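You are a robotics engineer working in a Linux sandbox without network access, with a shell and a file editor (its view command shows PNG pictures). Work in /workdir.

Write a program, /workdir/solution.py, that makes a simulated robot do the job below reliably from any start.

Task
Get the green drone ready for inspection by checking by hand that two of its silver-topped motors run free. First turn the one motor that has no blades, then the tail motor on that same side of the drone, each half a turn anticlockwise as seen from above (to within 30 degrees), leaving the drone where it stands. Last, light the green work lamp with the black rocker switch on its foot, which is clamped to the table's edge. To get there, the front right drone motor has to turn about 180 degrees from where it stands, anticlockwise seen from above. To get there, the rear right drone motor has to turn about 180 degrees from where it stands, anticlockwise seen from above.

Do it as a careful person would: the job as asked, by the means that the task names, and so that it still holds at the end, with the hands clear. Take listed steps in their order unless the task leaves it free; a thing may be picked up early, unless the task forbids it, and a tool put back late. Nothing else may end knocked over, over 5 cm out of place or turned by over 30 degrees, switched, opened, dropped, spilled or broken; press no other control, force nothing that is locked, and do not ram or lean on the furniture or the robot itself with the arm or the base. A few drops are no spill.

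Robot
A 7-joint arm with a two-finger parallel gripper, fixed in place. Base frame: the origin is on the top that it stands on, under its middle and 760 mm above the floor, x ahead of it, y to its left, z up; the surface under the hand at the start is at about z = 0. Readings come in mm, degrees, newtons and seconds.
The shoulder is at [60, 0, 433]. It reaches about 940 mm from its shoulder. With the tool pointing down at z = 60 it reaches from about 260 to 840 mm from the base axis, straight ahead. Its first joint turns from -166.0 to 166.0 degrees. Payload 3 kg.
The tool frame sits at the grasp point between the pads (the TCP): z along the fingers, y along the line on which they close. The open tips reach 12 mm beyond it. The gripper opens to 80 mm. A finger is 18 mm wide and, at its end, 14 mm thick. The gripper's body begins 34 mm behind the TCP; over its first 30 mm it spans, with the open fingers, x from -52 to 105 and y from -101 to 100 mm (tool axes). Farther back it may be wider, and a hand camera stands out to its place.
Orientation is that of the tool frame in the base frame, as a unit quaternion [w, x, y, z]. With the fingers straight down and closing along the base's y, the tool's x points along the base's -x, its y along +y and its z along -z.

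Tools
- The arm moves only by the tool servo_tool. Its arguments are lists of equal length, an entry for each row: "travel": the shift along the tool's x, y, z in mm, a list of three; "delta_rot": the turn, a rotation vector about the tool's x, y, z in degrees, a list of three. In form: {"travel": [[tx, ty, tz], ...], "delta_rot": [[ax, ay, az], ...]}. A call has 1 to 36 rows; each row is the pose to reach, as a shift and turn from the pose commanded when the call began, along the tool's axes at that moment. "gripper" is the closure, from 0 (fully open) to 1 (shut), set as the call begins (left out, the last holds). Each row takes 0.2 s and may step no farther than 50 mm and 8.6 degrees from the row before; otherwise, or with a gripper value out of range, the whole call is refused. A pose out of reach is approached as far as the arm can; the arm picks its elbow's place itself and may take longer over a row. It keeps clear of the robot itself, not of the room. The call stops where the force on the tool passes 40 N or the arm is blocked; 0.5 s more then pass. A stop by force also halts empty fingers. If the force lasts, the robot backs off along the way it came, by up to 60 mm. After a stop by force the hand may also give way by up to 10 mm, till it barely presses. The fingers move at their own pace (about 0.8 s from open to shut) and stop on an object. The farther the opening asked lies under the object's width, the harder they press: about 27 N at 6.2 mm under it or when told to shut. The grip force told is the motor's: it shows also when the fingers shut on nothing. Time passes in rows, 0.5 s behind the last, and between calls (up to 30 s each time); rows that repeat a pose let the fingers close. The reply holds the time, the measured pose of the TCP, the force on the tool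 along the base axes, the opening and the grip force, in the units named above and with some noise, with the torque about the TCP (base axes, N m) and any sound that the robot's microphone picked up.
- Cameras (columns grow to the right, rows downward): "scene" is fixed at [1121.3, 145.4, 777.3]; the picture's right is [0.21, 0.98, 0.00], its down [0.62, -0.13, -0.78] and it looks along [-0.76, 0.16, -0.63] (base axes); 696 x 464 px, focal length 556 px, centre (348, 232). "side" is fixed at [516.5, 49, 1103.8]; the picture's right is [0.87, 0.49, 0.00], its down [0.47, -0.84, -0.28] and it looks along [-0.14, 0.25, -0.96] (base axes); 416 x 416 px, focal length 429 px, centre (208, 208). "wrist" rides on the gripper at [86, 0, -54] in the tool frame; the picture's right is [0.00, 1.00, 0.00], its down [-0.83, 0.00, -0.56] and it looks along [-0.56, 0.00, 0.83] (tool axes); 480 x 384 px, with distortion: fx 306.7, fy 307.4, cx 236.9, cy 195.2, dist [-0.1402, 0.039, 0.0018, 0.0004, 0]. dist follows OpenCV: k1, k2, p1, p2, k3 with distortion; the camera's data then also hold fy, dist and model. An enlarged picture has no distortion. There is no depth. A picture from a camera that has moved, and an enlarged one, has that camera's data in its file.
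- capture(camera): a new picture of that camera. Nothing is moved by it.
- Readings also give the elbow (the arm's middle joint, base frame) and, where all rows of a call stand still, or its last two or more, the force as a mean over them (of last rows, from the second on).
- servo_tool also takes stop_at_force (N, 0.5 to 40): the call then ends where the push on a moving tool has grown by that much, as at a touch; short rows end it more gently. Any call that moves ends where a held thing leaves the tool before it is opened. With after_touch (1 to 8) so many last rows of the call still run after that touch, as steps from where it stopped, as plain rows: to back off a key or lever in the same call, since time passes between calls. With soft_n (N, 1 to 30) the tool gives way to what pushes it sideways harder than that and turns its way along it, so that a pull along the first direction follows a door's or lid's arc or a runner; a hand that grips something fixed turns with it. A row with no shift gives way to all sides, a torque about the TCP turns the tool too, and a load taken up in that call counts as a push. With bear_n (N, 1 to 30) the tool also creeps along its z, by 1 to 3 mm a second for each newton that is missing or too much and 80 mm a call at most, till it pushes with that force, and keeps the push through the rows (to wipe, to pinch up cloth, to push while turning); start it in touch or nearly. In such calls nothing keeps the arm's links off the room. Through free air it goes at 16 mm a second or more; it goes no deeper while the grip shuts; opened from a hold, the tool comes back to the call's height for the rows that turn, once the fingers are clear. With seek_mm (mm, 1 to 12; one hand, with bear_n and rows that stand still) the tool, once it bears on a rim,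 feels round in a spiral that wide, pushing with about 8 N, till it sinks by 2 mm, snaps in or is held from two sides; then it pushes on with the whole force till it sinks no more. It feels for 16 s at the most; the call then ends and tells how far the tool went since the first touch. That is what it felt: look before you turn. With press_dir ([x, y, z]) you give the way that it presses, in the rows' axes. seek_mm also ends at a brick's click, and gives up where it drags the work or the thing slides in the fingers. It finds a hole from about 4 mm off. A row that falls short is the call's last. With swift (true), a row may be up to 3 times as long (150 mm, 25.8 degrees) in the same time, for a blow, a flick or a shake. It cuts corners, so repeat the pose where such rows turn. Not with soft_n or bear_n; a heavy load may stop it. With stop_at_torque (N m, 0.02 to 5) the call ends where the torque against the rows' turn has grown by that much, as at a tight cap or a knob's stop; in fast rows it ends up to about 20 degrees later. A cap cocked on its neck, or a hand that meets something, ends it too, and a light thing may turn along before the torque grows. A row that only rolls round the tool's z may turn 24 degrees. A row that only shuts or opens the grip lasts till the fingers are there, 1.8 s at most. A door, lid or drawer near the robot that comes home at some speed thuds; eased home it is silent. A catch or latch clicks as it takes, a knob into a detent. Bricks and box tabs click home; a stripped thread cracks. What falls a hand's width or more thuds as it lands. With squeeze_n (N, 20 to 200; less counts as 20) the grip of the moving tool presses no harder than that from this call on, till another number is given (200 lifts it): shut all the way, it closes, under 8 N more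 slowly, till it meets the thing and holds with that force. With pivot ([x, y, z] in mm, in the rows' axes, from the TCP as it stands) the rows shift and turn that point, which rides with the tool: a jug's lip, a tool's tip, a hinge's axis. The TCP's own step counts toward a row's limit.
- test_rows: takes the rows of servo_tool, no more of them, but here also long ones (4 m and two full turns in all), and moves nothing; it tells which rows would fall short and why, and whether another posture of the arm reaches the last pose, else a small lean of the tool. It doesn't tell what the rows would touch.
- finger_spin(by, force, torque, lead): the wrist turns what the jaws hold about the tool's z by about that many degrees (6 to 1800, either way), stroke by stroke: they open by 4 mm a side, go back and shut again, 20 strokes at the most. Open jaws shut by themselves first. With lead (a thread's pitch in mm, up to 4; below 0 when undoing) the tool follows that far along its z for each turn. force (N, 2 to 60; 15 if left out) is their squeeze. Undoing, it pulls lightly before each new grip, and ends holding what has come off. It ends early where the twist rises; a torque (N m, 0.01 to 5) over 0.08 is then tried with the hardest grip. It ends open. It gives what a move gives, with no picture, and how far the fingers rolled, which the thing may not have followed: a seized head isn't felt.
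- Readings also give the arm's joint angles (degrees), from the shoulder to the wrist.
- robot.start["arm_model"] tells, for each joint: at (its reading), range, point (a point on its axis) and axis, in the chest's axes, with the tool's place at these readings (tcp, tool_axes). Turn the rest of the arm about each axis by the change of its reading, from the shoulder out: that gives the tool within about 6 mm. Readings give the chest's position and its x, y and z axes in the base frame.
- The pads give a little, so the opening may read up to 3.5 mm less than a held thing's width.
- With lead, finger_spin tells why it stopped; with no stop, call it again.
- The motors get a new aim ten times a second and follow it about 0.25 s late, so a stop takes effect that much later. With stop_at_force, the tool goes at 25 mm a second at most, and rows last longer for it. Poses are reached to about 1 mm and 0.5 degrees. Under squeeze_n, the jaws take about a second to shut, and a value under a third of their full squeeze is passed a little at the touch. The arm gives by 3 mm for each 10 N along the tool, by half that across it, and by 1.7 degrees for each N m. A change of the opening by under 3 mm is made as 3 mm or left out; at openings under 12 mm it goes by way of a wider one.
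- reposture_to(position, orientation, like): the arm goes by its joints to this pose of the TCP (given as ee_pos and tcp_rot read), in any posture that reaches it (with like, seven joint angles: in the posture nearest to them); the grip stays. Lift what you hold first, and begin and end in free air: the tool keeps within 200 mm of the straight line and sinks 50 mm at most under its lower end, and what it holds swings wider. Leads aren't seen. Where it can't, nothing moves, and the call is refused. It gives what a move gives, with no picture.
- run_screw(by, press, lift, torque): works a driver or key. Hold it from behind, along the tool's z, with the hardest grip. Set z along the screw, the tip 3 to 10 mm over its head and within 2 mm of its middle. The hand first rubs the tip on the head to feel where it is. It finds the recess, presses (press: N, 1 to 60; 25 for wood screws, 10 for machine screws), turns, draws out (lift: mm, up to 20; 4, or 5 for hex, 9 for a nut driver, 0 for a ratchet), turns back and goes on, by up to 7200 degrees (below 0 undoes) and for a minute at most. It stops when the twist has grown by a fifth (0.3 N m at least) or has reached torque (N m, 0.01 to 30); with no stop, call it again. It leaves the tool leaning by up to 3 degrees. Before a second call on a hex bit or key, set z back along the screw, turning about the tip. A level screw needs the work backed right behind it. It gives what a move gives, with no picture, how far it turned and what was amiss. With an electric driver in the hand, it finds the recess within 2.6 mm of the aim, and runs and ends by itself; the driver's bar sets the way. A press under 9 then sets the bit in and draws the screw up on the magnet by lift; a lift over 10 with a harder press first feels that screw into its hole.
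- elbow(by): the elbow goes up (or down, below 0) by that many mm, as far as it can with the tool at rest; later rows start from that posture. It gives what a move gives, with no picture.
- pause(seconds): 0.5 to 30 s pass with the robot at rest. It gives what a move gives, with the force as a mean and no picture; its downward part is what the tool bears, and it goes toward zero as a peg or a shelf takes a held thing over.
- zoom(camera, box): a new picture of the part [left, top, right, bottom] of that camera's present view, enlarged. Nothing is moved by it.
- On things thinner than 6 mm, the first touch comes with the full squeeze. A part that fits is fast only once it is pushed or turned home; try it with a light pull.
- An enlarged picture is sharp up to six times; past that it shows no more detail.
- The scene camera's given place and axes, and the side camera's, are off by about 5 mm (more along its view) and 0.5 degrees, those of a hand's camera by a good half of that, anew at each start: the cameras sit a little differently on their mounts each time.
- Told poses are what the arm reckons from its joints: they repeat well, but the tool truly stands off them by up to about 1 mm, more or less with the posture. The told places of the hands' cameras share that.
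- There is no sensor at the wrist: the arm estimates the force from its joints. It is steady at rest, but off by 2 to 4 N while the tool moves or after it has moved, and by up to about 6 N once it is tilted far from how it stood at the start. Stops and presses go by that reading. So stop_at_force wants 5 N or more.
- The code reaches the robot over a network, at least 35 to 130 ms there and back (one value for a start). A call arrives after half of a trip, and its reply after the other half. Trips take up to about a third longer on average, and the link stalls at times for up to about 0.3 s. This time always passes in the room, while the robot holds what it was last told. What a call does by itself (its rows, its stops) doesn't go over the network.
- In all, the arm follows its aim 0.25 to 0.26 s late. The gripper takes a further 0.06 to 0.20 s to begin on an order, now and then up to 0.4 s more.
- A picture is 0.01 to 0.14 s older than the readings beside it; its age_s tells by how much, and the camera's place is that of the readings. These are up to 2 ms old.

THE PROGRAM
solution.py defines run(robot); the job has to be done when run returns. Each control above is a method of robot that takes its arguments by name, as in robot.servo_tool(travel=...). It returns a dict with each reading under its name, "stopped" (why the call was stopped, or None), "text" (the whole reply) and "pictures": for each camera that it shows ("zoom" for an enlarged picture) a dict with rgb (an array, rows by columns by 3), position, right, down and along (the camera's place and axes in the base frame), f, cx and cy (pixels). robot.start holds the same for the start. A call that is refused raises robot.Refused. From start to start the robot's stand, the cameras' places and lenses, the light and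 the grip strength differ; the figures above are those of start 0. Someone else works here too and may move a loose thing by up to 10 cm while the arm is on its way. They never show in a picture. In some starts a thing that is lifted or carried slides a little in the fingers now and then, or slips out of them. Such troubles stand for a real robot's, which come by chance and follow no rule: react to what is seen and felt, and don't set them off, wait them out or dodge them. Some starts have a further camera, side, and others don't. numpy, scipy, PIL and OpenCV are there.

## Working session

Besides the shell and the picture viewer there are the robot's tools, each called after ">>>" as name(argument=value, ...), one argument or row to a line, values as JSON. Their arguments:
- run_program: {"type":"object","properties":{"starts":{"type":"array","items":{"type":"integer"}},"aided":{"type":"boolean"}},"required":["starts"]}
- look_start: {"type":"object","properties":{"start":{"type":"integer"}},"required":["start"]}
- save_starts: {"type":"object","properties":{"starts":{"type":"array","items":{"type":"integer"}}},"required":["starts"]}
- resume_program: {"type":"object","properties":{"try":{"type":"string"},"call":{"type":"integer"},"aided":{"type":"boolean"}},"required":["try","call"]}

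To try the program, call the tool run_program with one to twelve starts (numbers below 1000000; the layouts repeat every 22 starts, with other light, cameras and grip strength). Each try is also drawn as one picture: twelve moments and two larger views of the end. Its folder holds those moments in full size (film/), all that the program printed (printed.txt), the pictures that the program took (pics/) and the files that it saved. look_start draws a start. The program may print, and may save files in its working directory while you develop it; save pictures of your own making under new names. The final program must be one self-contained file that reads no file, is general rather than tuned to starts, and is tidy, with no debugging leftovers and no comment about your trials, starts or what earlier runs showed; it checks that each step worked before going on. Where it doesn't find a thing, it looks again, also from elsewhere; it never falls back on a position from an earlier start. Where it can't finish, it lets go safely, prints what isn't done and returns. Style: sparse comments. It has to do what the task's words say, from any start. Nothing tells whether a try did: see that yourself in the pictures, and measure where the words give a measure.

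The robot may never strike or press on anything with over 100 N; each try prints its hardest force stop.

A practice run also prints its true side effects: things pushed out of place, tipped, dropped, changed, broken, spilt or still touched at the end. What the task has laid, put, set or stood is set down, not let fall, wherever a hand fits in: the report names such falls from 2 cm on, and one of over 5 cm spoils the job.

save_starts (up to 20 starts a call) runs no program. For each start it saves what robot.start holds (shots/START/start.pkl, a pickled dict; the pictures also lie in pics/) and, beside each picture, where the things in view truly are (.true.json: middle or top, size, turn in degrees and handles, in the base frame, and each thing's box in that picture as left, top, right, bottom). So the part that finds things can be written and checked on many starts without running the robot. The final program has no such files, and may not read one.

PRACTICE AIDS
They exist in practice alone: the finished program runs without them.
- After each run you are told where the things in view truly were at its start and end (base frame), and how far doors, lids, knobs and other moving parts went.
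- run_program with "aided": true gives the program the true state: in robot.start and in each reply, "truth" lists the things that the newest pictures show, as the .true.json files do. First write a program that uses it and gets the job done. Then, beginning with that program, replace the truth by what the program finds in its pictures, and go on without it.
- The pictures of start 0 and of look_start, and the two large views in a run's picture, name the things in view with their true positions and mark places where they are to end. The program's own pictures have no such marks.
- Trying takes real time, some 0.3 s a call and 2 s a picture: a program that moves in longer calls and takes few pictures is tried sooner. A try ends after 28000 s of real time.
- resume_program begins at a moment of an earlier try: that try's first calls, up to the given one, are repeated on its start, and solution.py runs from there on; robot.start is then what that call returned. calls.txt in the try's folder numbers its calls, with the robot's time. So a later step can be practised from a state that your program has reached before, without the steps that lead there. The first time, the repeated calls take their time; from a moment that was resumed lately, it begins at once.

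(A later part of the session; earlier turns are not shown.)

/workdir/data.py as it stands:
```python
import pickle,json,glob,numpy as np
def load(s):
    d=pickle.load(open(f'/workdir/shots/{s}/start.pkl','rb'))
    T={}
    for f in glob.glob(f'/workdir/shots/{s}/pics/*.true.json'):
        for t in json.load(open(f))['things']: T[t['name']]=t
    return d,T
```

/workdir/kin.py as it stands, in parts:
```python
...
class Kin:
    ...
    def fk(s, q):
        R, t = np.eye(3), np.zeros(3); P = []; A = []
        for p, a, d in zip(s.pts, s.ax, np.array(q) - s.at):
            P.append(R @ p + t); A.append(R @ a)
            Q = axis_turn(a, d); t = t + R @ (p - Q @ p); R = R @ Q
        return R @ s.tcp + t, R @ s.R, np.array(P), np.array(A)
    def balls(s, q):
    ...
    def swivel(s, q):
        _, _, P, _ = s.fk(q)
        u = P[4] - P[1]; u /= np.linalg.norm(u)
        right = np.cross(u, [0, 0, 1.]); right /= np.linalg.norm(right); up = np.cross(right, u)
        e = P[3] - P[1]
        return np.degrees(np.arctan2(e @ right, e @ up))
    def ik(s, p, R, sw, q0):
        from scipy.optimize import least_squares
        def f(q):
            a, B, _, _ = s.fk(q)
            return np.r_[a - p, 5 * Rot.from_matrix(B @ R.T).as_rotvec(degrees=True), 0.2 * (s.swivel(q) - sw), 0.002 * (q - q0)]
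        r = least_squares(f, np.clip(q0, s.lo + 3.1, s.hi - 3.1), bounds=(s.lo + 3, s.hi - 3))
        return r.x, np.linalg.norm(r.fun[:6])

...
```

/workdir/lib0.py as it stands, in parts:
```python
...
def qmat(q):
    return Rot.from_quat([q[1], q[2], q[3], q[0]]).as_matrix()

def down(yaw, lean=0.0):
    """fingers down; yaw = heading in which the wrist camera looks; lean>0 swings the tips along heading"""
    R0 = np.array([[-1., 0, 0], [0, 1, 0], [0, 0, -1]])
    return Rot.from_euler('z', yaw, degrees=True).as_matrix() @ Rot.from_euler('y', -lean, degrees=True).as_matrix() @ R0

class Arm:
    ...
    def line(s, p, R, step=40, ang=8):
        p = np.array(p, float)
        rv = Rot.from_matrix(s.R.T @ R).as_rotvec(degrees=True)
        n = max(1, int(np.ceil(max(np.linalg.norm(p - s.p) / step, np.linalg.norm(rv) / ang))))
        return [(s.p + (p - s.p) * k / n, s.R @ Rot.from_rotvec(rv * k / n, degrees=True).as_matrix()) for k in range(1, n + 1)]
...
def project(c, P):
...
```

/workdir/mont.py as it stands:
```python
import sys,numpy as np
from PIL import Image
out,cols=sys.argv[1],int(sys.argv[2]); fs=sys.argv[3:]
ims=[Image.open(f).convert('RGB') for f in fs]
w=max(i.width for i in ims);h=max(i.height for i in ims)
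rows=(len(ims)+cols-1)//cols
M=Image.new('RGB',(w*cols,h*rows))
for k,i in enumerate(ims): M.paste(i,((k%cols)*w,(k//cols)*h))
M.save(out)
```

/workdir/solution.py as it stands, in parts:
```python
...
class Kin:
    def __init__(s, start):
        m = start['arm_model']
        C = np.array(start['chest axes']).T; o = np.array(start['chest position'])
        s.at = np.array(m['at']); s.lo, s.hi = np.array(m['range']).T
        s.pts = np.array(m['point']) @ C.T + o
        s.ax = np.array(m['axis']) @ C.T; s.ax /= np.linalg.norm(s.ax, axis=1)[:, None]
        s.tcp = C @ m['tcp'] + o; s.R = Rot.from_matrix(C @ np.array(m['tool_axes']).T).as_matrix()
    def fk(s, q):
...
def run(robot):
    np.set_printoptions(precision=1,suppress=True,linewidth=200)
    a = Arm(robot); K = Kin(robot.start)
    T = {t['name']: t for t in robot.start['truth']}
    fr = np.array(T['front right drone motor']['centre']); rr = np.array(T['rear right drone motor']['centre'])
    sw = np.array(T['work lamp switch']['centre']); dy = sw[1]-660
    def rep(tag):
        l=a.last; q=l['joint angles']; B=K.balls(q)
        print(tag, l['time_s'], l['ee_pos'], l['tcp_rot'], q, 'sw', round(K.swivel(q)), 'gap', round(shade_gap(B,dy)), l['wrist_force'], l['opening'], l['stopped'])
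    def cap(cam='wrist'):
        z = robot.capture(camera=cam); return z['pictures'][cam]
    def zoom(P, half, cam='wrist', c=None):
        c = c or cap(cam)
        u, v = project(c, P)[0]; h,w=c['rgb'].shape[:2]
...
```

```bash
cd /workdir; head -32 runs/005_start0/printed.txt | cut -c1-250; ls runs/005_start0/pics/*.png;  python3 mont.py v/m.png 3 runs/005_start0/pics/*zoom*.png
```

```text
hub 1.3 [371.7, 120.6, 235.0] [0.0, 0.001, 1.0, 0.0] [18.7, -12.1, 2.8, 168.1, 1.5, 23.9, 20.2] sw -1 gap 131 [0.9, -0.7, 0.8] 80.0 None
hub2 2.7 [395.3, -0.3, 234.8] [0.0, 0.0, 1.0, 0.002] [7.8, -12.0, -9.1, 167.9, -4.2, 24.1, 2.6] sw 2 gap 163 [0.0, 0.3, 0.2] 80.0 None
plan [-106.3   65.    90.1  159.7  -80.7   66.6   51.4] 6.336602466601419e-05 gaps [163, 176, 176, 166, 165, 175, 196, 225, 260, 294, 305, 315, 291, 269, 254] z [235, 204, 176, 152, 133, 119, 110, 105, 105, 109, 118, 132, 153, 182, 220]
repo 7.0 [400.4, -0.2, 220.0] [-0.001, -0.001, 1.0, 0.002] [-106.5, 62.4, 90.3, 159.7, -79.3, 64.2, 50.8] sw 62 gap 255 [-1.1, 0.5, -0.8] 80.0 None
time_s: 7.0
ee_pos: [400.4, -0.2, 220.0]
tcp_rot: [-0.001, -0.001, 1.0, 0.002]
wrist_force: [-1.1, 0.5, -0.8]
ft_torque: [-0.06, -0.19, -0.12]
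opening: 80.0
grip_force: 0.0
joint angles: [-106.5, 62.4, 90.3, 159.7, -79.3, 64.2, 50.8]
elbow: [60.1, -292.0, 579.8]
chest position: [-0.1, 0.1, 433.2]
chest axes: [[1.0, -0.0001, 0.0], [0.0001, 1.0, 0.0], [0.0, 0.0, 1.0]]
fr 8.4 [444.6, 98.5, 107.4] [0.0, 0.001, 1.0, 0.0] [-71.1, 68.6, 66.7, 144.7, -96.0, 59.2, 70.8] sw 64 gap 305 [-0.5, -0.3, 1.0] 31.6 None
roll 9.8 [445.5, 97.9, 108.0] [0.0, -0.383, 0.924, 0.001] [-70.5, 67.1, 66.2, 144.6, -95.1, 57.7, 25.6] sw 63 gap 306 [-0.8, -0.2, -0.5] 31.6 None
roll 10.9 [445.2, 97.9, 107.7] [0.001, 0.708, -0.706, -0.001] [-69.7, 65.6, 65.7, 144.5, -94.3, 56.5, -19.4] sw 61 gap 306 [0.3, 0.3, 0.6] 31.6 None
roll 12.3 [445.3, 97.9, 107.9] [0.002, 0.925, -0.38, -0.001] [-69.0, 64.2, 65.3, 144.5, -93.7, 55.2, -64.3] sw 59 gap 306 [0.6, 0.3, 0.4] 31.6 None
roll 13.5 [445.2, 98.1, 107.7] [0.001, 1.0, 0.004, 0.001] [-68.5, 63.3, 64.9, 144.5, -93.5, 54.2, -109.2] sw 58 gap 306 [0.2, 0.4, 0.8] 31.6 None
roll 14.8 [445.3, 98.1, 107.8] [0.001, 0.923, -0.384, -0.001] [-68.9, 64.3, 65.3, 144.5, -93.8, 55.3, -63.8] sw 60 gap 305 [0.3, -0.6, 0.1] 31.6 None
roll 15.9 [445.4, 97.9, 108.4] [-0.001, -0.705, 0.709, 0.001] [-69.7, 65.5, 65.8, 144.5, -94.1, 56.4, -19.0] sw 61 gap 306 [-0.5, -0.8, 0.5] 31.6 None
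roll 17.1 [445.4, 98.0, 108.4] [0.0, -0.38, 0.925, 0.001] [-70.5, 66.9, 66.2, 144.6, -95.0, 57.6, 25.9] sw 62 gap 306 [0.7, -0.4, 0.5] 31.6 None
roll 18.4 [445.1, 98.0, 108.1] [0.001, 0.001, 1.0, 0.001] [-71.2, 68.5, 66.7, 144.7, -96.1, 59.1, 70.8] sw 64 gap 306 [-0.3, -0.2, 0.6] 31.6 None
up 19.6 [444.7, 97.5, 208.4] [0.002, 0.0, 1.0, 0.0] [-80.9, 63.8, 84.6, 149.7, -80.7, 64.8, 65.6] sw 63 gap 216 [0.0, -0.3, 0.1] 31.6 None
plan [-12.2  65.   72.7 111.9 -79.8  59.3  50.6] 9.843119048740102e-05 gaps [216, 210, 204, 199, 194, 190, 187, 185, 184, 184, 185, 180, 169, 157, 142] z [209, 209, 209, 210, 210, 210, 211, 211, 212, 212, 213, 214, 215, 216, 218]
repo 22.3 [450.1, 490.8, 217.9] [0.08, -0.38, 0.921, 0.032] [-12.8, 67.4, 74.3, 111.6, -81.7, 61.7, 51.2] sw 63 gap 152 [0.2, -0.9, 0.1] 31.6 None
time_s: 22.3
ee_pos: [450.1, 490.8, 217.9]
tcp_rot: [0.08, -0.38, 0.921, 0.032]
wrist_force: [0.2, -0.9, 0.1]
ft_torque: [0.13, -0.05, -0.11]
runs/005_start0/pics/000_scene.png
runs/005_start0/pics/000_side.png
runs/005_start0/pics/000_wrist.png
runs/005_start0/pics/001_zoom.png
runs/005_start0/pics/002_zoom.png
runs/005_start0/pics/007_scene.png
runs/005_start0/pics/014_scene.png
runs/005_start0/pics/015_zoom.png
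runs/005_start0/pics/023_wrist.png
runs/005_start0/pics/024_zoom.png
runs/005_start0/pics/025_scene.png
runs/005_start0/pics/027_wrist.png
runs/005_start0/pics/028_zoom.png
runs/005_start0/pics/029_scene.png
runs/005_start0/pics/030_zoom.png
runs/005_start0/pics/032_wrist.png
runs/005_start0/pics/033_zoom.png
runs/005_start0/pics/034_scene.png
runs/005_start0/pics/035_zoom.png
runs/005_start0/pics/036_side.png
runs/005_start0/pics/037_zoom.png
```

View /workdir/v/m.png

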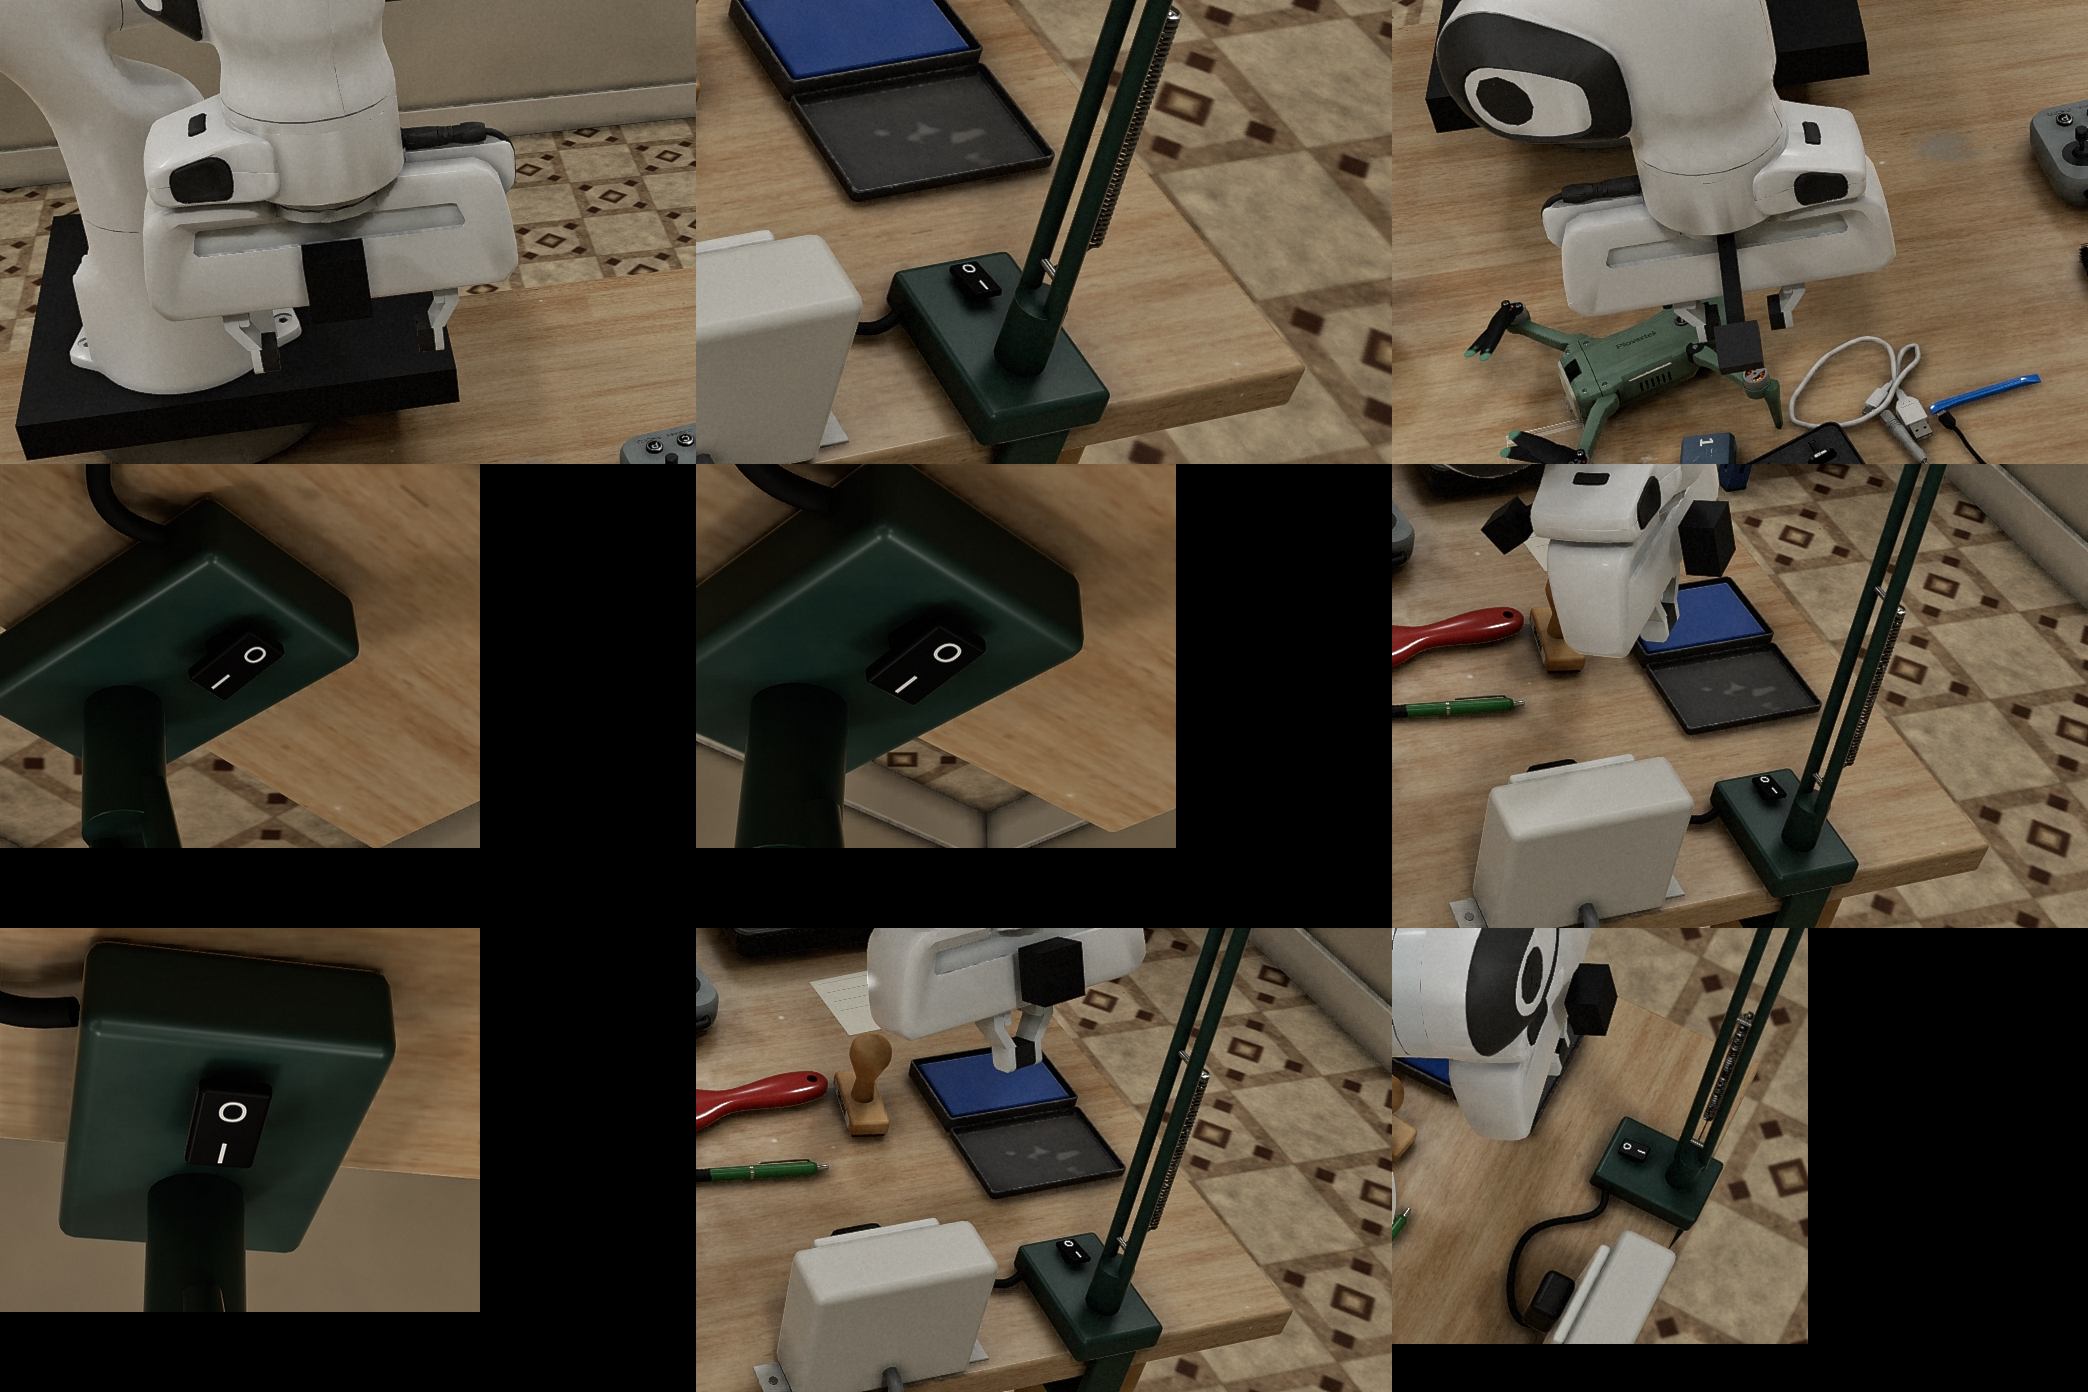

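```bash
cd /workdir; cat > pic.py <<'E'
import json,numpy as np
from PIL import Image
def pic(path):
    c={k:(np.array(v,float) if isinstance(v,list) else v) for k,v in json.load(open(path+'.json')).items()}
    c['rgb']=np.array(Image.open(path+'.png').convert('RGB')); return c
def ray(c,u,v):
    d=c['along']+c['right']*(u-c['cx'])/c['f']+c['down']*(v-c['cy'])/c.get('fy',c['f']); return d/np.linalg.norm(d)
def tri(obs):
    A=np.zeros((3,3));b=np.zeros(3)
    for c,u,v in obs:
        d=ray(c,u,v);M=np.eye(3)-np.outer(d,d);A+=M;b+=M@c['position']
    P=np.linalg.solve(A,b)
    return P,[round(float(np.linalg.norm(np.cross(P-c['position'],ray(c,u,v)))),1) for c,u,v in obs]
def atz(c,u,v,z):
    d=ray(c,u,v); return c['position']+d*(z-c['position'][2])/d[2]
E
cat > t2.py <<'E'
from pic import *
np.set_printoptions(precision=1,suppress=True)
D='runs/005_start0/pics/'
a,b,c,sc,sd=[pic(D+n) for n in('024_zoom','028_zoom','033_zoom','002_zoom','037_zoom')]
print('O',tri([(a,255,654-464),(b,947-696,653-464),(c,232,1112-928)]))
print('I',tri([(a,220,683-464),(b,906-696,685-464),(c,222,1153-928)]))
print('corner',tri([(a,212,559-464),(b,885-696,533-464),(c,94,1026-928)]))
print('corner2',tri([(a,355,650-464),(b,1078-696,646-464),(c,384,1053-928)]))
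for u,v in[(187,1166),(255,1167),(200,1085),(271,1088)]: print('rocker',atz(c,u,v-928,31))
for u,v in[(147,1192),(244,1194),(196,1174),(62,1233),(297,1250)]: print('post',atz(c,u,v-928,23))
print('O scene',atz(sc,968-696,268,29),'post base',atz(sc,1021-696,360,23), 'O side',atz(sd,1627-1392,1146-928,29))
print('post top',tri([(sc,1037-696,303),(sd,1692-1392,1160-928)]))
s2=pic(D+'035_zoom')
print('pin',tri([(s2,1185-696,1055-928),(sd,1743-1392,1020-928)]))
print('pin low',tri([(s2,1122-696,1243-928),(sd,1697-1392,1143-928)]))
E
python3 t2.py
python3 - <<'E'
import sys; sys.path.insert(0,'/workdir')
from pic import *; from lib0 import *
import cv2
D='/workdir/runs/005_start0/pics/'
ims=[]
def box(x0,x1,y0,y1,z0,z1):
    P=np.array([[x,y,z] for x in(x0,x1) for y in(y0,y1) for z in(z0,z1)],float)
    return P,[(0,1),(2,3),(4,5),(6,7),(0,2),(1,3),(4,6),(5,7),(0,4),(1,5),(2,6),(3,7)]
for n,p,q in [('030_zoom',[499.6, 589.9, 138.1],[0.157, -0.378, 0.91, 0.065]),('035_zoom',[479.4, 640.1, 138.0],[0.215, -0.083, 0.973, 0.018]),('037_zoom',[479.4, 640.1, 138.0],[0.215, -0.083, 0.973, 0.018])]:
    c=pic(D+n); R=qmat(q); im=cv2.resize(c['rgb'],None,fx=2,fy=2)
    for b in [box(-52,-28,-18,18,-75,-34),box(-9,9,-14,14,-6,12),box(74,100,-12,12,-72,-45)]:
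        uv=project(c,b[0]@R.T+p)*2
        for i,j in b[1]: cv2.line(im,tuple(uv[i].astype(int)),tuple(uv[j].astype(int)),(255,255,0),1)
    ims.append(im[:600, 100:800] if n!='037_zoom' else im[:600,:700])
Image.fromarray(np.hstack(ims)).save('/workdir/v/o.png')
E
```

```text
O (array([563.9, 657.3,  30.9]), [1.2, 0.4, 1.4])
I (array([576.1, 657.6,  33. ]), [1.5, 0.3, 1.5])
corner (array([552.6, 629.8,  22.7]), [1.5, 0.4, 1.7])
corner2 (array([551.9, 684.4,  22. ]), [0.9, 0.4, 1.1])
rocker [583.  651.1  31. ]
rocker [581.1 664.8  31. ]
rocker [553.5 649.1  31. ]
rocker [552.3 662.1  31. ]
post [609.7 645.7  23. ]
post [607.  667.5  23. ]
post [599.7 655.4  23. ]
post [633.4 627.9  23. ]
post [633.1 685.8  23. ]
O scene [564.7 649.4  29. ] post base [613.3 649.6  23. ] O side [562.7 666.2  29. ]
post top (array([608.9, 656.3,  57.9]), [6.0, 6.0])
pin (array([582.5, 673.5, 215.4]), [6.9, 6.9])
pin low (array([604.8, 659.9,  75.7]), [6.7, 6.7])
```

View /workdir/v/o.png

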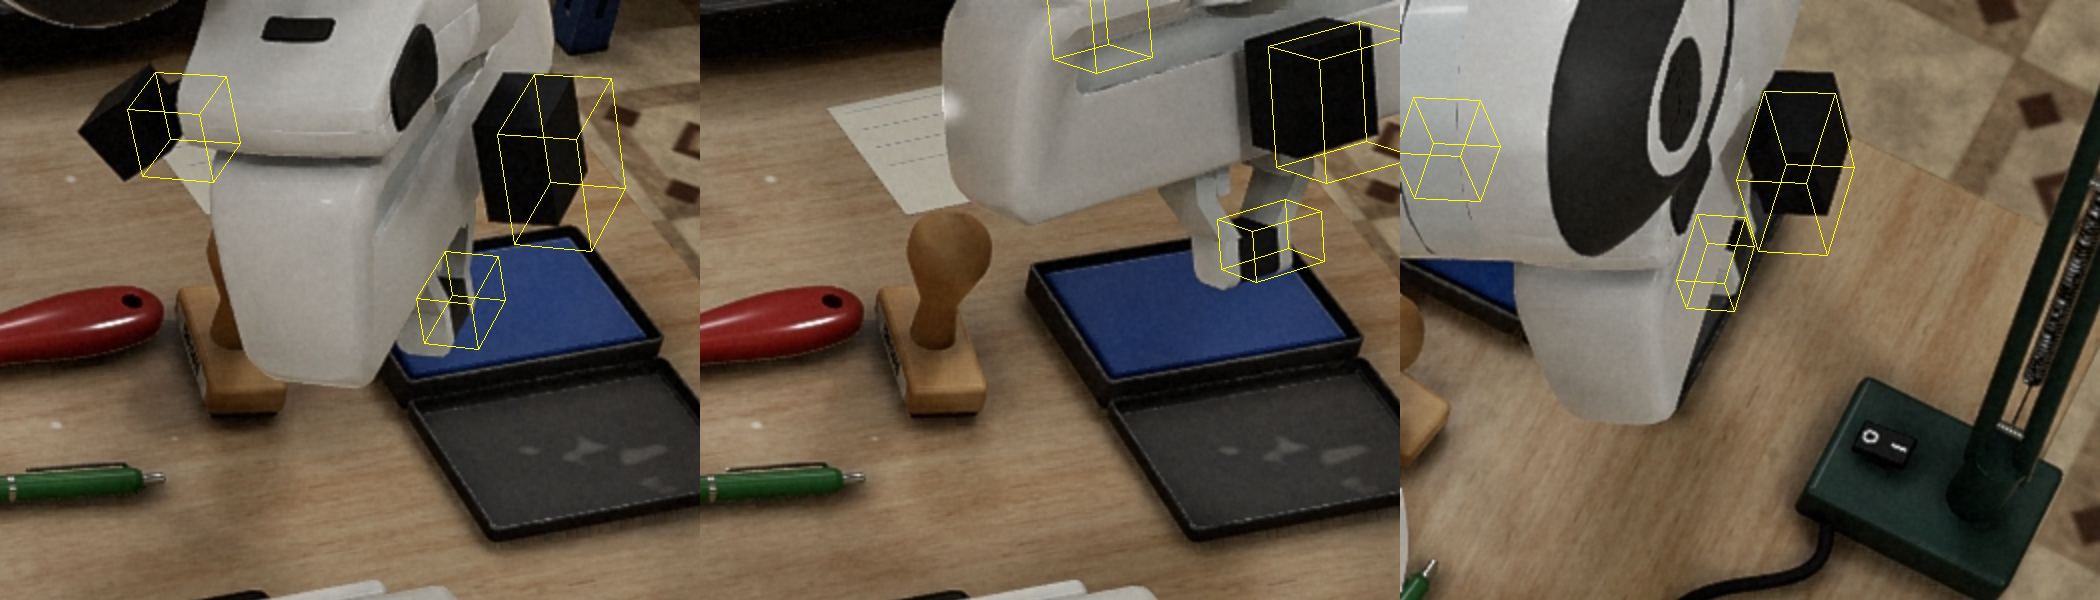

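```bash
cd /workdir; cat > t3.py <<'E'
from data import *; from lib0 import *; from kin import *
np.set_printoptions(precision=1,suppress=True,linewidth=200)
d,T=load(0); K=Kin(d)
for dy in (0,-100):
  for h,l in [(15,36),(25,32),(25,36),(30,36),(35,36),(45,36),(25,40)]:
    R=down(h,l); c=np.array([577,660+dy,28.]); p=c-R@[9,-47,12]
    q,e=K.ik(p,R,60,np.array([20.1, 78.4, 61.8, 76.9, -98.2, 64.3, 92.0]))
    B=K.balls(q)
    print(dy,h,l,p,q,round(e,1),round(K.swivel(q)),'low',B[:,2].min().round(),K.fk(q)[2][4])
E
python3 t3.py
```

```text
0 15 36 [565.1 705.5  43. ] [ 62.7  96.  -21.2  26.8 -13.1  33.9  63.6] 21.5 60 low 139.0 [427.4 569.5 192. ]
0 25 32 [558.3 703.1  42.9] [ 61.4  96.  -18.2  26.8  -5.3  31.8  46.2] 13.5 60 low 140.0 [432.1 565.1 188.9]
0 25 36 [557.3 702.7  43. ] [ 47.6  96.   27.7  28.4 -70.7  35.1  64.4] 11.8 30 low 136.0 [447.  556.1 191.6]
0 30 36 [553.7 700.8  43. ] [ 45.6  96.   31.   30.2 -73.4  32.6  59.9] 7.2 33 low 135.0 [451.9 550.2 186.9]
0 35 36 [550.2 698.6  43. ] [ 42.8  96.   35.5  32.8 -77.6  30.5  55.5] 3.6 38 low 134.0 [457.3 543.5 182.6]
0 45 36 [543.9 693.4  43. ] [ 36.1  96.   44.3  39.8 -85.8  27.1  46.6] 0.8 48 low 132.0 [468.1 527.  175.3]
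0 25 40 [556.4 702.3  43. ] [ 46.5  96.   29.7  29.8 -80.8  33.7  71.4] 9.3 32 low 131.0 [447.2 553.6 186.7]
-100 15 36 [565.1 605.5  43. ] [  19.    89.    54.9   66.5 -116.8   51.    91.4] 0.0 60 low 132.0 [471.9 489.4 211.7]
-100 25 32 [558.3 603.1  42.9] [  16.3   88.6   54.8   68.7 -111.9   45.1   79.1] 0.0 60 low 136.0 [482.6 472.5 209.7]
-100 25 36 [557.3 602.7  43. ] [  15.6   88.5   54.5   70.4 -118.8   44.7   84.7] 0.0 60 low 132.0 [478.1 469.  205.7]
-100 30 36 [553.7 600.8  43. ] [  14.1   88.4   54.3   71.8 -119.4   41.4   80.8] 0.0 60 low 132.0 [481.9 459.  202.2]
-100 35 36 [550.2 598.6  43. ] [  12.7   88.4   54.1   73.  -119.5   38.1   76.5] 0.0 60 low 132.0 [486.  449.2 198.3]
-100 45 36 [543.9 593.4  43. ] [  10.2   88.6   53.6   74.6 -118.    31.5   66.1] 0.0 60 low 132.0 [494.4 430.  189.5]
-100 25 40 [556.4 602.3  43. ] [  15.1   88.4   54.3   71.9 -125.7   44.8   90.2] 0.0 60 low 127.0 [473.3 466.3 201.8]
```

```bash
cd /workdir; cat > t4.py <<'E'
from data import *; from lib0 import *; from kin import *
import itertools
np.set_printoptions(precision=1,suppress=True,linewidth=200)
d,T=load(0); K=Kin(d)
def grid(x,y,z,st=5):
    f=lambda a:np.linspace(a[0],a[1],max(2,int(abs(a[1]-a[0])/st)+1))
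    return np.stack(np.meshgrid(f(x),f(y),f(z)),-1).reshape(-1,3)
body=grid((-31,31),(-101,101),(-100,-34),6); body[:,0]*=np.interp(body[:,2],[-60,-34],[1,.68])
bb=grid((-52,-28),(-18,18),(-80,-34))
cam=grid((-12.5,12.5),(-12.5,12.5),(-12.5,12.5))@np.array([[.83,0,.56],[0,1,0],[-.56,0,.83]])+[93,0,-64.4]
t=np.linspace(0,2*np.pi,30); l7=np.array([[46*np.cos(a),46*np.sin(a),z] for a in t for z in range(-260,-100,10)])
kn=grid((30,88),(-27,27),(-138,-104))@Rot.from_euler('z',225,degrees=True).as_matrix().T
H=np.vstack([body,bb,cam,l7,kn])
def seg(P,a,b,r):
    a,b=np.array(a,float),np.array(b,float);u=b-a;t=np.clip((P-a)@u/(u@u),0,1);return np.linalg.norm(P-a-t[:,None]*u,axis=1)-r
def box(P,lo,hi):
    return np.linalg.norm(np.maximum(0,np.maximum(np.array(lo)-P,P-np.array(hi))),axis=1)
def env(P):
    o=np.array([4,8,0])
    return dict(post=seg(P,[610,660,20],[610,660,55],11).min(),
      rods=min(seg(P,[608,660,58]+k*o,[548,700,465]+k*o,6).min() for k in(-1,1)),
      sock=min(box(P,[585,440,0],[640,560,105]).min(),box(P,[545,475,0],[590,525,85]).min()),
      table=P[:,2].min()-12, stamp=seg(P,[380,590,0],[380,590,65],25).min())
res=[]
for h,l,rho,o,side in itertools.product(range(20,91,10),(24,28,32,36,40),range(-40,41,10),(0,20,40,60,80),(-1,1)):
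    R=down(h,l)@Rot.from_euler('z',rho,degrees=True).as_matrix()
    if o==0 and side==1: continue
    ys=(-14,14) if o==0 else (side*o/2,side*(o/2+14))
    tip=np.array([[x,y,12] for x in(-9,9) for y in ys]); zz=(tip@R.T)[:,2]
    c=tip[zz<zz.min()+.5].mean(0)
    p=np.array([577,660,28.])-R@c
    F=np.vstack([grid((-10,10),(s*o/2,s*(o/2+15)),(-34,12)) for s in(-1,1)])
    e=env(H@R.T+p); Fw=F@R.T+p; ef=env(Fw); e['fpost']=min(ef['post'],ef['rods'])+5
    if o>0:
        oth=Fw[F[:,1]*side<0]; e['other']=min(box(oth,[550,630,0],[640,690,32]).min()+3,oth[:,2].min()-12)
    m=min(e.values())
    if m<7: continue
    q,err=K.ik(p,R,20,np.array([45, 85, 20, 50, -60, 25, 50.]))
    if err<.3: res.append((m,h,l,rho,o,side,q,e,p))
res.sort(key=lambda r:-r[0])
for r in res[:40]: print(round(r[0],1),r[1:6],r[6],{k:round(v) for k,v in r[7].items()})
E
time python3 t4.py
```

```text
13.5 (50, 40, 20, 80, -1) [ 44.9  91.3  18.5  39.8 -52.5  13.4  55.5] {'post': 29, 'rods': 14, 'sock': 21, 'table': 18, 'stamp': 48, 'fpost': 13, 'other': 36}
11.5 (60, 40, 20, 80, -1) [ 43.2  87.8  18.4  48.6 -37.4   6.8  33.3] {'post': 26, 'rods': 12, 'sock': 11, 'table': 18, 'stamp': 40, 'fpost': 15, 'other': 36}
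11.2 (50, 40, 20, 60, -1) [ 43.6  90.5  18.4  41.8 -54.   12.3  56.5] {'post': 29, 'rods': 12, 'sock': 11, 'table': 15, 'stamp': 48, 'fpost': 13, 'other': 32}
10.2 (50, 36, 20, 60, -1) [ 44.9  90.6  18.5  40.1 -44.1  17.2  47.5] {'post': 27, 'rods': 10, 'sock': 14, 'table': 22, 'stamp': 49, 'fpost': 13, 'other': 30}
9.4 (40, 40, 10, 60, -1) [ 45.8  92.5  18.5  36.3 -63.5  19.3  63.6] {'post': 32, 'rods': 14, 'sock': 23, 'table': 9, 'stamp': 50, 'fpost': 14, 'other': 24}
9.4 (50, 40, 10, 60, -1) [ 43.2  89.8  18.4  43.6 -57.8  11.6  50.3] {'post': 29, 'rods': 12, 'sock': 13, 'table': 9, 'stamp': 43, 'fpost': 16, 'other': 24}
9.0 (40, 36, 10, 40, -1) [ 45.4  91.5  18.6  37.6 -55.1  21.8  55.8] {'post': 29, 'rods': 9, 'sock': 14, 'table': 15, 'stamp': 50, 'fpost': 14, 'other': 18}
8.9 (60, 40, 30, 80, -1) [ 43.9  88.6  18.4  46.2 -32.5   8.2  38.6] {'post': 26, 'rods': 9, 'sock': 9, 'table': 26, 'stamp': 46, 'fpost': 13, 'other': 46}
8.8 (40, 40, 10, 80, -1) [ 47.7  94.9  18.5  31.9 -59.9  20.8  60.6] {'post': 32, 'rods': 9, 'sock': 33, 'table': 11, 'stamp': 50, 'fpost': 14, 'other': 26}
8.3 (40, 40, 20, 60, -1) [ 46.3  93.7  18.6  33.7 -60.   20.   70. ] {'post': 32, 'rods': 8, 'sock': 18, 'table': 15, 'stamp': 55, 'fpost': 12, 'other': 32}
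8.3 (30, 40, 10, 40, -1) [ 47.8  94.9  18.6  30.4 -65.8  26.8  73.1] {'post': 34, 'rods': 9, 'sock': 19, 'table': 8, 'stamp': 56, 'fpost': 13, 'other': 21}
8.3 (40, 40, 10, 40, -1) [ 44.3  91.   18.5  39.4 -66.1  18.2  65.7] {'post': 32, 'rods': 11, 'sock': 13, 'table': 8, 'stamp': 50, 'fpost': 14, 'other': 18}
7.9 (50, 40, 10, 80, -1) [ 44.3  90.2  18.4  42.4 -57.2  12.4  50.3] {'post': 29, 'rods': 8, 'sock': 23, 'table': 11, 'stamp': 40, 'fpost': 16, 'other': 26}
7.5 (50, 40, 30, 80, -1) [ 45.5  92.6  18.5  36.8 -47.8  14.5  60.8] {'post': 30, 'rods': 8, 'sock': 17, 'table': 26, 'stamp': 55, 'fpost': 11, 'other': 46}
7.4 (60, 36, 30, 80, -1) [ 45.1  89.2  18.5  42.8 -27.5  14.7  34.2] {'post': 24, 'rods': 7, 'sock': 13, 'table': 31, 'stamp': 48, 'fpost': 13, 'other': 43}
7.2 (30, 36, 0, 40, -1) [ 47.1  93.2  18.6  33.3 -60.1  28.3  58.4] {'post': 31, 'rods': 7, 'sock': 17, 'table': 12, 'stamp': 52, 'fpost': 10, 'other': 12}
real	0m7.432s
user	0m7.244s
sys	0m0.380s
```

```bash
cd /workdir; cat > p_head.py <<'E'
"""Turn the drone's bare motor and the tail motor behind it half a turn, then light the work lamp."""
import cv2
import numpy as np
from scipy.optimize import least_squares
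from scipy.spatial.transform import Rotation

UP = np.array([0.0, 0.0, 1.0])


class Failed(Exception):
    pass


# ---------------------------------------------------------------- geometry

def wrap(angle, period=360.0):
    return (angle + period / 2) % period - period / 2


def unit(heading):
    return np.array([np.cos(np.radians(heading)), np.sin(np.radians(heading)), 0.0])


def bearing(v):
    return float(np.degrees(np.arctan2(v[1], v[0])))


def turn(axis, degrees):
    return Rotation.from_rotvec(np.asarray(axis, float) * degrees, degrees=True).as_matrix()


def pointing_down(heading, lean=0.0, roll=0.0):
    """Tool axes with the hand camera facing along heading and the tips swung that way by lean."""
    return turn(UP, heading) @ turn([0, 1, 0], 180 - lean) @ turn(UP, roll)


def project(pic, points):
    d = np.asarray(points, float) - pic["position"]
    z = d @ pic["along"]
    z = np.where(z > 1, z, np.nan)
    x, y = d @ pic["right"] / z, d @ pic["down"] / z
    if pic.get("dist") is not None:
        k1, k2, p1, p2, k3 = pic["dist"]
        r2 = x * x + y * y
        g = np.where(r2 < 2, 1 + r2 * (k1 + r2 * (k2 + r2 * k3)), np.nan)
        x, y = (x * g + 2 * p1 * x * y + p2 * (r2 + 2 * x * x),
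                y * g + p1 * (r2 + 2 * y * y) + 2 * p2 * x * y)
    uv = np.stack([pic["cx"] + pic["f"] * x, pic["cy"] + pic.get("fy", pic["f"]) * y], -1)
    return np.nan_to_num(uv, nan=-1e4)


E
cat > p_arm.py <<'E'
# ---------------------------------------------------------------- the arm

class Arm:
    def __init__(self, robot):
        self.robot = robot
        self.state = robot.start
        model = robot.start["arm_model"]
        chest = np.array(robot.start["chest axes"]).T
        origin = np.array(robot.start["chest position"])
        self.zero = np.array(model["at"])
        self.low, self.high = np.array(model["range"]).T
        self.points = np.array(model["point"]) @ chest.T + origin
        self.axes = np.array(model["axis"]) @ chest.T
        self.tcp = chest @ model["tcp"] + origin
        self.tool = Rotation.from_matrix(chest @ np.array(model["tool_axes"]).T).as_matrix()
        self.shoulder = self.points[1] * [1, 1, 0]

    @property
    def pos(self):
        return np.array(self.state["ee_pos"], float)

    @property
    def rot(self):
        w, x, y, z = self.state["tcp_rot"]
        return Rotation.from_quat([x, y, z, w]).as_matrix()

    @property
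    def heading(self):
        return bearing(self.rot[:, 1]) - 90

    @property
    def joints(self):
        return np.array(self.state["joint angles"], float)

    def azimuth(self, point):
        return bearing(point - self.shoulder)

    def forward(self, joints):
        rot, shift, points = np.eye(3), np.zeros(3), []
        for point, axis, change in zip(self.points, self.axes, joints - self.zero):
            points.append(rot @ point + shift)
            step = turn(axis, change)
            shift, rot = shift + rot @ (point - step @ point), rot @ step
        return rot @ self.tcp + shift, rot @ self.tool, points

    def swivel(self, joints):
        """How far the elbow is swung to the right about the line from shoulder to wrist."""
        points = self.forward(joints)[2]
        line, elbow = points[4] - points[1], points[3] - points[1]
        right = np.cross(line, UP)
        above = np.cross(right, line) / np.linalg.norm(line)
        return np.degrees(np.arctan2(elbow @ right, elbow @ above))

    def posture(self, pos, rot, swivel, seed):
        def misfit(joints):
            p, r, _ = self.forward(joints)
            off = Rotation.from_matrix(r @ rot.T).as_rotvec(degrees=True)
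            return np.r_[p - pos, 5 * off, 0.2 * (self.swivel(joints) - swivel), 0.002 * (joints - seed)]
        low, high = self.low + 2, self.high - 2
        return least_squares(misfit, np.clip(seed, low + 0.1, high - 0.1), bounds=(low, high)).x

    def follow(self, poses, **options):
        """Runs through the poses; False if the arm was stopped on the way."""
        for first in range(0, len(poses), 36):
            pos, rot, part = self.pos, self.rot, poses[first:first + 36]
            self.state = self.robot.servo_tool(
                travel=[(rot.T @ (p - pos)).tolist() for p, _ in part],
                delta_rot=[Rotation.from_matrix(rot.T @ r).as_rotvec(degrees=True).tolist() for _, r in part],
                **options)
            if self.state["stopped"]:
                return False
        return True

    def line(self, pos, rot=None, step=35.0, angle=7.5):
        start, axes = self.pos, self.rot
        swing = Rotation.from_matrix(axes.T @ (axes if rot is None else rot)).as_rotvec(degrees=True)
        rows = int(max(np.linalg.norm(pos - start) / step, np.linalg.norm(swing) / angle)) + 1
        return [(start + (pos - start) * k / rows, axes @ turn(swing, k / rows)) for k in range(1, rows + 1)]

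    def move(self, pos, rot=None, step=35.0, **options):
        poses = self.line(np.asarray(pos, float), rot, step)
        if not self.follow(poses + poses[-1:], **options):
            raise Failed("the arm was stopped: %s" % self.state["stopped"])

    def hover(self, pos, heading, **options):
        """Goes to pos with the fingers down; the wrist rolls by heading - self.heading, unwrapped."""
        start, first = self.pos, self.heading
        rows = int(max(np.linalg.norm(pos - start) / 35, abs(heading - first) / 7.5)) + 1
        poses = [(start + (pos - start) * k / rows, pointing_down(first + (heading - first) * k / rows))
                 for k in range(1, rows + 1)]
        if not self.follow(poses + poses[-1:], **options):
            raise Failed("the arm was stopped: %s" % self.state["stopped"])

    def settle(self, pos, rot, within=0.35):
        for _ in range(3):
            if np.linalg.norm(self.pos - pos) > within:
                self.move(pos, rot)

    def grip(self, opening, **options):
        self.state = self.robot.servo_tool(travel=[[0, 0, 0]] * 4, delta_rot=[[0, 0, 0]] * 4,
                                           gripper=1 - opening / 80, **options)

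    def swing_elbow(self, swivel):
        pos, rot = self.pos, self.rot
        x, y, z, w = Rotation.from_matrix(rot).as_quat()
        for _ in range(12):
            now = self.swivel(self.joints)
            if abs(swivel - now) < 7:
                return
            step = 8 if abs(now) < 12 else 20
            like = self.posture(pos, rot, now + np.clip(swivel - now, -step, step), self.joints)
            self.state = self.robot.reposture_to(position=pos.tolist(), orientation=[w, x, y, z],
                                                 like=like.tolist())
            if self.state["stopped"]:
                break
        raise Failed("the elbow could not be swung aside")


E
cat > ex3.py <<'E'
def run(robot):
    np.set_printoptions(precision=1,suppress=True,linewidth=200)
    a = Arm(robot)
    T = {t['name']: t for t in robot.start['truth']}
    fr = np.array(T['front right drone motor']['pivot']); rr = fr+[37,-117.7,-14]
    sw = np.array(T['work lamp switch']['centre']); dy = sw[1]-660
    def rep(tag):
        l=a.state
        print(tag, l['time_s'], l['ee_pos'], l['joint angles'], 'sw', round(a.swivel(a.joints)), l['wrist_force'], l['opening'], l['grip_force'], l['stopped'])
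    last={}
    def cap(cam='wrist'):
        z = robot.capture(camera=cam); a.state=z if 'ee_pos' in z else a.state
        last.update({t['name']:t for t in z['truth']}); return z['pictures'][cam]
    def zoom(P, half, cam='wrist'):
        c = cap(cam)
        u, v = project(c, P); h,w=c['rgb'].shape[:2]
        u=np.clip(u,half,w-half); v=np.clip(v,half,h-half)
        z = robot.zoom(camera=cam, box=[int(u - half), int(v - half), int(u + half), int(v + half)])
        print('   ',[(n,t['centre'],t.get('now')) for n,t in last.items() if 'right' in n and 'front prop' not in n])
    az=a.azimuth(a.pos)
    a.move(a.shoulder+335*unit(az)+235*UP); rep('hub')
    az2=a.azimuth(fr+[-61,-69,0]); n=int(abs(az2-az)/5)+1
    a.follow([(a.shoulder+335*unit(az+(az2-az)*k/n)+235*UP,pointing_down(0)) for k in range(1,n+1)]); rep('hub2')
    a.move(a.shoulder+380*unit(az2)+235*UP)
    for s in (8,16,36,56,65):
        a.swing_elbow(s); rep('swing')
    R=pointing_down(0,-30)
    a.move(fr*[1,1,0]+[-61,-69,300]-R@[86,0,-54],R); rep('survey'); cap()
    a.move(fr+60*UP,pointing_down(0),gripper=1-30/80)
    for m,h0 in ((fr,-18),(rr,-18-90)):
        if m is rr: h0=72.
        a.hover(m+50*UP,a.heading)
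        a.hover(m+50*UP,h0+180 if m is fr else h0); rep('look'); zoom(m,45)
        if m is fr: a.hover(m+50*UP,h0); rep('look'); zoom(m,45)
        for k in range(2):
            h=h0+90*k
            a.move(m+25*UP,pointing_down(h)); a.settle(m+25*UP,pointing_down(h)); rep('pre')
            ok=a.follow(a.line(m+6.5*UP,pointing_down(h),5),stop_at_force=8); rep('down')
            a.grip(0,squeeze_n=20); rep('grip')
            zoom(m,60)
            if k==0: zoom(m,40,'scene')
            p,R=a.pos,a.rot
            a.follow([(p,R@turn(UP,-90*i/12)) for i in range(1,13)]); rep('turned')
            a.grip(30); rep('open')
            a.move(a.pos+20*UP,step=10); a.move(m+50*UP); zoom(m,45)
    a.hover(rr+140*UP,a.heading); a.hover(rr+150*UP,40,gripper=0); rep('up')
    a.move(sw+[-150,-200,170],pointing_down(45,10)); rep('way'); zoom(sw,45)
    a.move(sw+[-75,-75,110],pointing_down(45,20)); rep('view'); zoom(sw,45)
    R=pointing_down(50,40,20); c=np.array([577,660+dy,31.]); p=c-R@[9,-51,12]
    a.move(p-50*unit(50)+60*UP,R); rep('pre'); zoom(sw,45); zoom(sw+[-20,0,50],70,'scene');
    a.move(p+14*UP,R,step=15); rep('above'); zoom(sw,45); zoom(sw+[-20,0,50],50,'scene');zoom(sw+[-20,0,50],40,'side')
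    a.follow(a.line(p-7*UP,R,1.5),stop_at_force=10); rep('press'); print(a.state['text']); zoom(sw+[-20,0,50],50,'scene')
    a.move(p+14*UP,R); a.move(p-50*unit(50)+60*UP,R)
    a.move(sw+[-75,-75,110],pointing_down(45,20)); rep('view'); zoom(sw,45); cap('scene'); cap('side')
E
sed -i 's/return bearing(self.rot\[:, 1\]) - 90/return wrap(bearing(self.rot[:, 1]) - 90 + self.joints[6] - 50) - self.joints[6] + 50/' p_arm.py
cat p_head.py p_arm.py ex3.py > solution.py
```

```text
(no output)
```

>>> run_program(
  starts=[0],
  aided=true,
)

```text
start 0: the program crashed; ended at 106 s after 104 calls; force stops 0; side effects: none; picture: runs/006_start0/film.png
truly, at the start (base frame, mm): front right drone motor middle [445.0, 98.0, 48.0], turned to 0.0 degrees (shut 0.0, open 360.0); rear right drone motor middle [482.0, -20.0, 34.0], turned to 0.0 degrees (shut 0.0, open 360.0); work lamp switch middle [570.0, 660.0, 28.0], turned to -0.0 degrees (shut 0.0, open 20.0); front right drone arm middle [437.0, 93.0, 35.0], turned to 90.0 degrees (shut 0.0, open 90.0); drone power button middle [377.0, 51.0, 44.0], slid to -0.0 (shut 0.0, open 2.0); plain right-hand front propeller middle [307.0, 34.0, 54.0], turned to -0.0 degrees (shut 0.0, open 360.0); plain right-hand front propeller middle [303.0, 34.0, 56.0], turned to -0.0 degrees (shut 0.0, open 360.0); front left drone motor middle [293.0, 50.0, 48.0], turned to -0.0 degrees (shut 0.0, open 360.0); lens filter middle [498.0, 132.0, 23.0], turned 21.0 degrees; green drone middle [384.0, 29.0, 22.0], turned 108.0 degrees; white usb lead middle [426.0, 171.0, 7.0]; front left drone arm middle [304.0, 50.0, 35.0], turned to 90.0 degrees (shut 0.0, open 90.0); lens filter middle [510.0, 102.0, 22.0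], turned 21.0 degrees; small white plug middle [444.0, 178.0, 3.0], turned -41.0 degrees; lens filter middle [524.0, 142.0, 20.0], turned 21.0 degrees; white usb plug middle [463.0, 199.0, 4.0], turned 15.0 degrees
truly, at the end (base frame, mm): front right drone motor middle [446.0, 98.0, 48.0], turned to 182.2 degrees (shut 0.0, open 360.0); rear right drone motor middle [481.0, -20.0, 34.0], turned to 182.5 degrees (shut 0.0, open 360.0); work lamp switch middle [570.0, 660.0, 28.0], turned to -0.0 degrees (shut 0.0, open 20.0); green work lamp plug middle [573.0, 500.0, 58.0], turned -90.0 degrees; pen middle [425.0, 470.0, 5.0], turned -98.0 degrees; rubber stamp middle [380.0, 590.0, 39.0], turned -10.0 degrees; dusting brush middle [355.0, 460.0, 8.0], turned -87.0 degrees; green work lamp cord middle [548.0, 552.0, 6.0]; throttle stick middle [231.0, 490.0, 50.0], turned to -0.0 degrees (shut 0.0, open 25.0); black usb plug middle [539.0, 342.0, 4.0], turned 130.0 degrees; ink pad middle [420.0, 700.0, 8.0], turned -90.0 degrees; yaw stick middle [245.0, 375.0, 50.0], turned to -0.0 degrees (shut 0.0, open 25.0); drone remote middle [225.0, 431.0, 16.0], turned -83.0 degrees; remote's MOTORS button middle [190.0, 454.0, 33.0], slid to -0.0 (shut 0.0, open 2.0); remote's LEVEL button middle [193.0, 427.0, 33.0], slid to -0.0 (shut 0.0, open 2.0); blue pry stick middle [454.0, 253.0, 3.0], turned 99.0 degrees
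truly, parts that move: front right drone motor turns from 0 (shut) to 360 (open) degrees: 0 at the start, 0 to 182.5 on the way, 182.2 at the end; rear right drone motor turns from 0 (shut) to 360 (open) degrees: 0 at the start, 0 to 182.5 on the way, 182.5 at the end; work lamp switch turns from 0 (shut) to 20 (open) degrees: -0 at the start, -0 to -0 on the way, -0 at the end; front right drone arm turns from 0 (shut) to 90 (open) degrees: 90 at the start, 89.1 to 90 on the way, 90 at the end; drone power button slides from 0 (shut) to 2 (open) mm: -0 at the start, -0 to -0 on the way, -0 at the end; plain right-hand front propeller turns from 0 (shut) to 360 (open) degrees: -0 at the start, -0 to -0 on the way, -0 at the end; plain right-hand front propeller turns from 0 (shut) to 360 (open) degrees: -0 at the start, -0 to -0 on the way, -0 at the end; front left drone motor turns from 0 (shut) to 360 (open) degrees: -0 at the start, -0 to -0 on the way, -0 at the end
51.7), ('plain right-hand green-tipped propeller', [557.0, -47.0, 4.0], None)]
above 103.6 [446.9, 503.4, 177.5] [163.7, -98.7, -93.7, 112.0, -110.2, 81.1, 51.9] sw 96 [-0.3, -0.6, 0.1] 80.0 0.0 None
    [('front right drone motor', [446.0, 98.0, 48.0], 182.2), ('rear right drone motor', [481.0, -20.0, 34.0], 182.5), ('plain right-hand rear propeller', [484.0, -3.0, 40.0], 18.8), ('front right drone arm', [436.0, 93.0, 35.0], 89.6), ('rear right drone arm', [459.0, -15.0, 26.0], 51.7), ('plain right-hand green-tipped propeller', [557.0, -47.0, 4.0], None)]
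    [('front right drone motor', [446.0, 98.0, 48.0], 182.2), ('rear right drone motor', [481.0, -20.0, 34.0], 182.5), ('plain right-hand rear propeller', [484.0, -3.0, 40.0], 18.8), ('front right drone arm', [436.0, 93.0, 35.0], 89.6), ('rear right drone arm', [459.0, -15.0, 26.0], 51.7), ('plain right-hand green-tipped propeller', [557.0, -47.0, 4.0], None)]
    [('front right drone motor', [446.0, 98.0, 48.0], 182.2), ('rear right drone motor', [481.0, -20.0, 34.0], 182.5), ('plain right-hand rear propeller', [484.0, -3.0, 40.0], 18.8), ('front right drone arm', [436.0, 93.0, 35.0], 89.6), ('rear right drone arm', [459.0, -15.0, 26.0], 51.7), ('plain right-hand green-tipped propeller', [557.0, -47.0, 4.0], None)]
Traceback (most recent call last):
  File "solution.py", line 221, in run
    a.follow(a.line(p-7*UP,R,1.5),stop_at_force=10); rep('press'); print(a.state['text']); zoom(sw+[-20,0,50],50,'scene')
    ~~~~~~~~^^^^^^^^^^^^^^^^^^^^^^^^^^^^^^^^^^^^^^^
  File "solution.py", line 117, in follow
    self.state = self.robot.servo_tool(
                 ~~~~~~~~~~~~~~~~~~~~~^
Refused: row 1 steps farther than a row can; nothing moved
```

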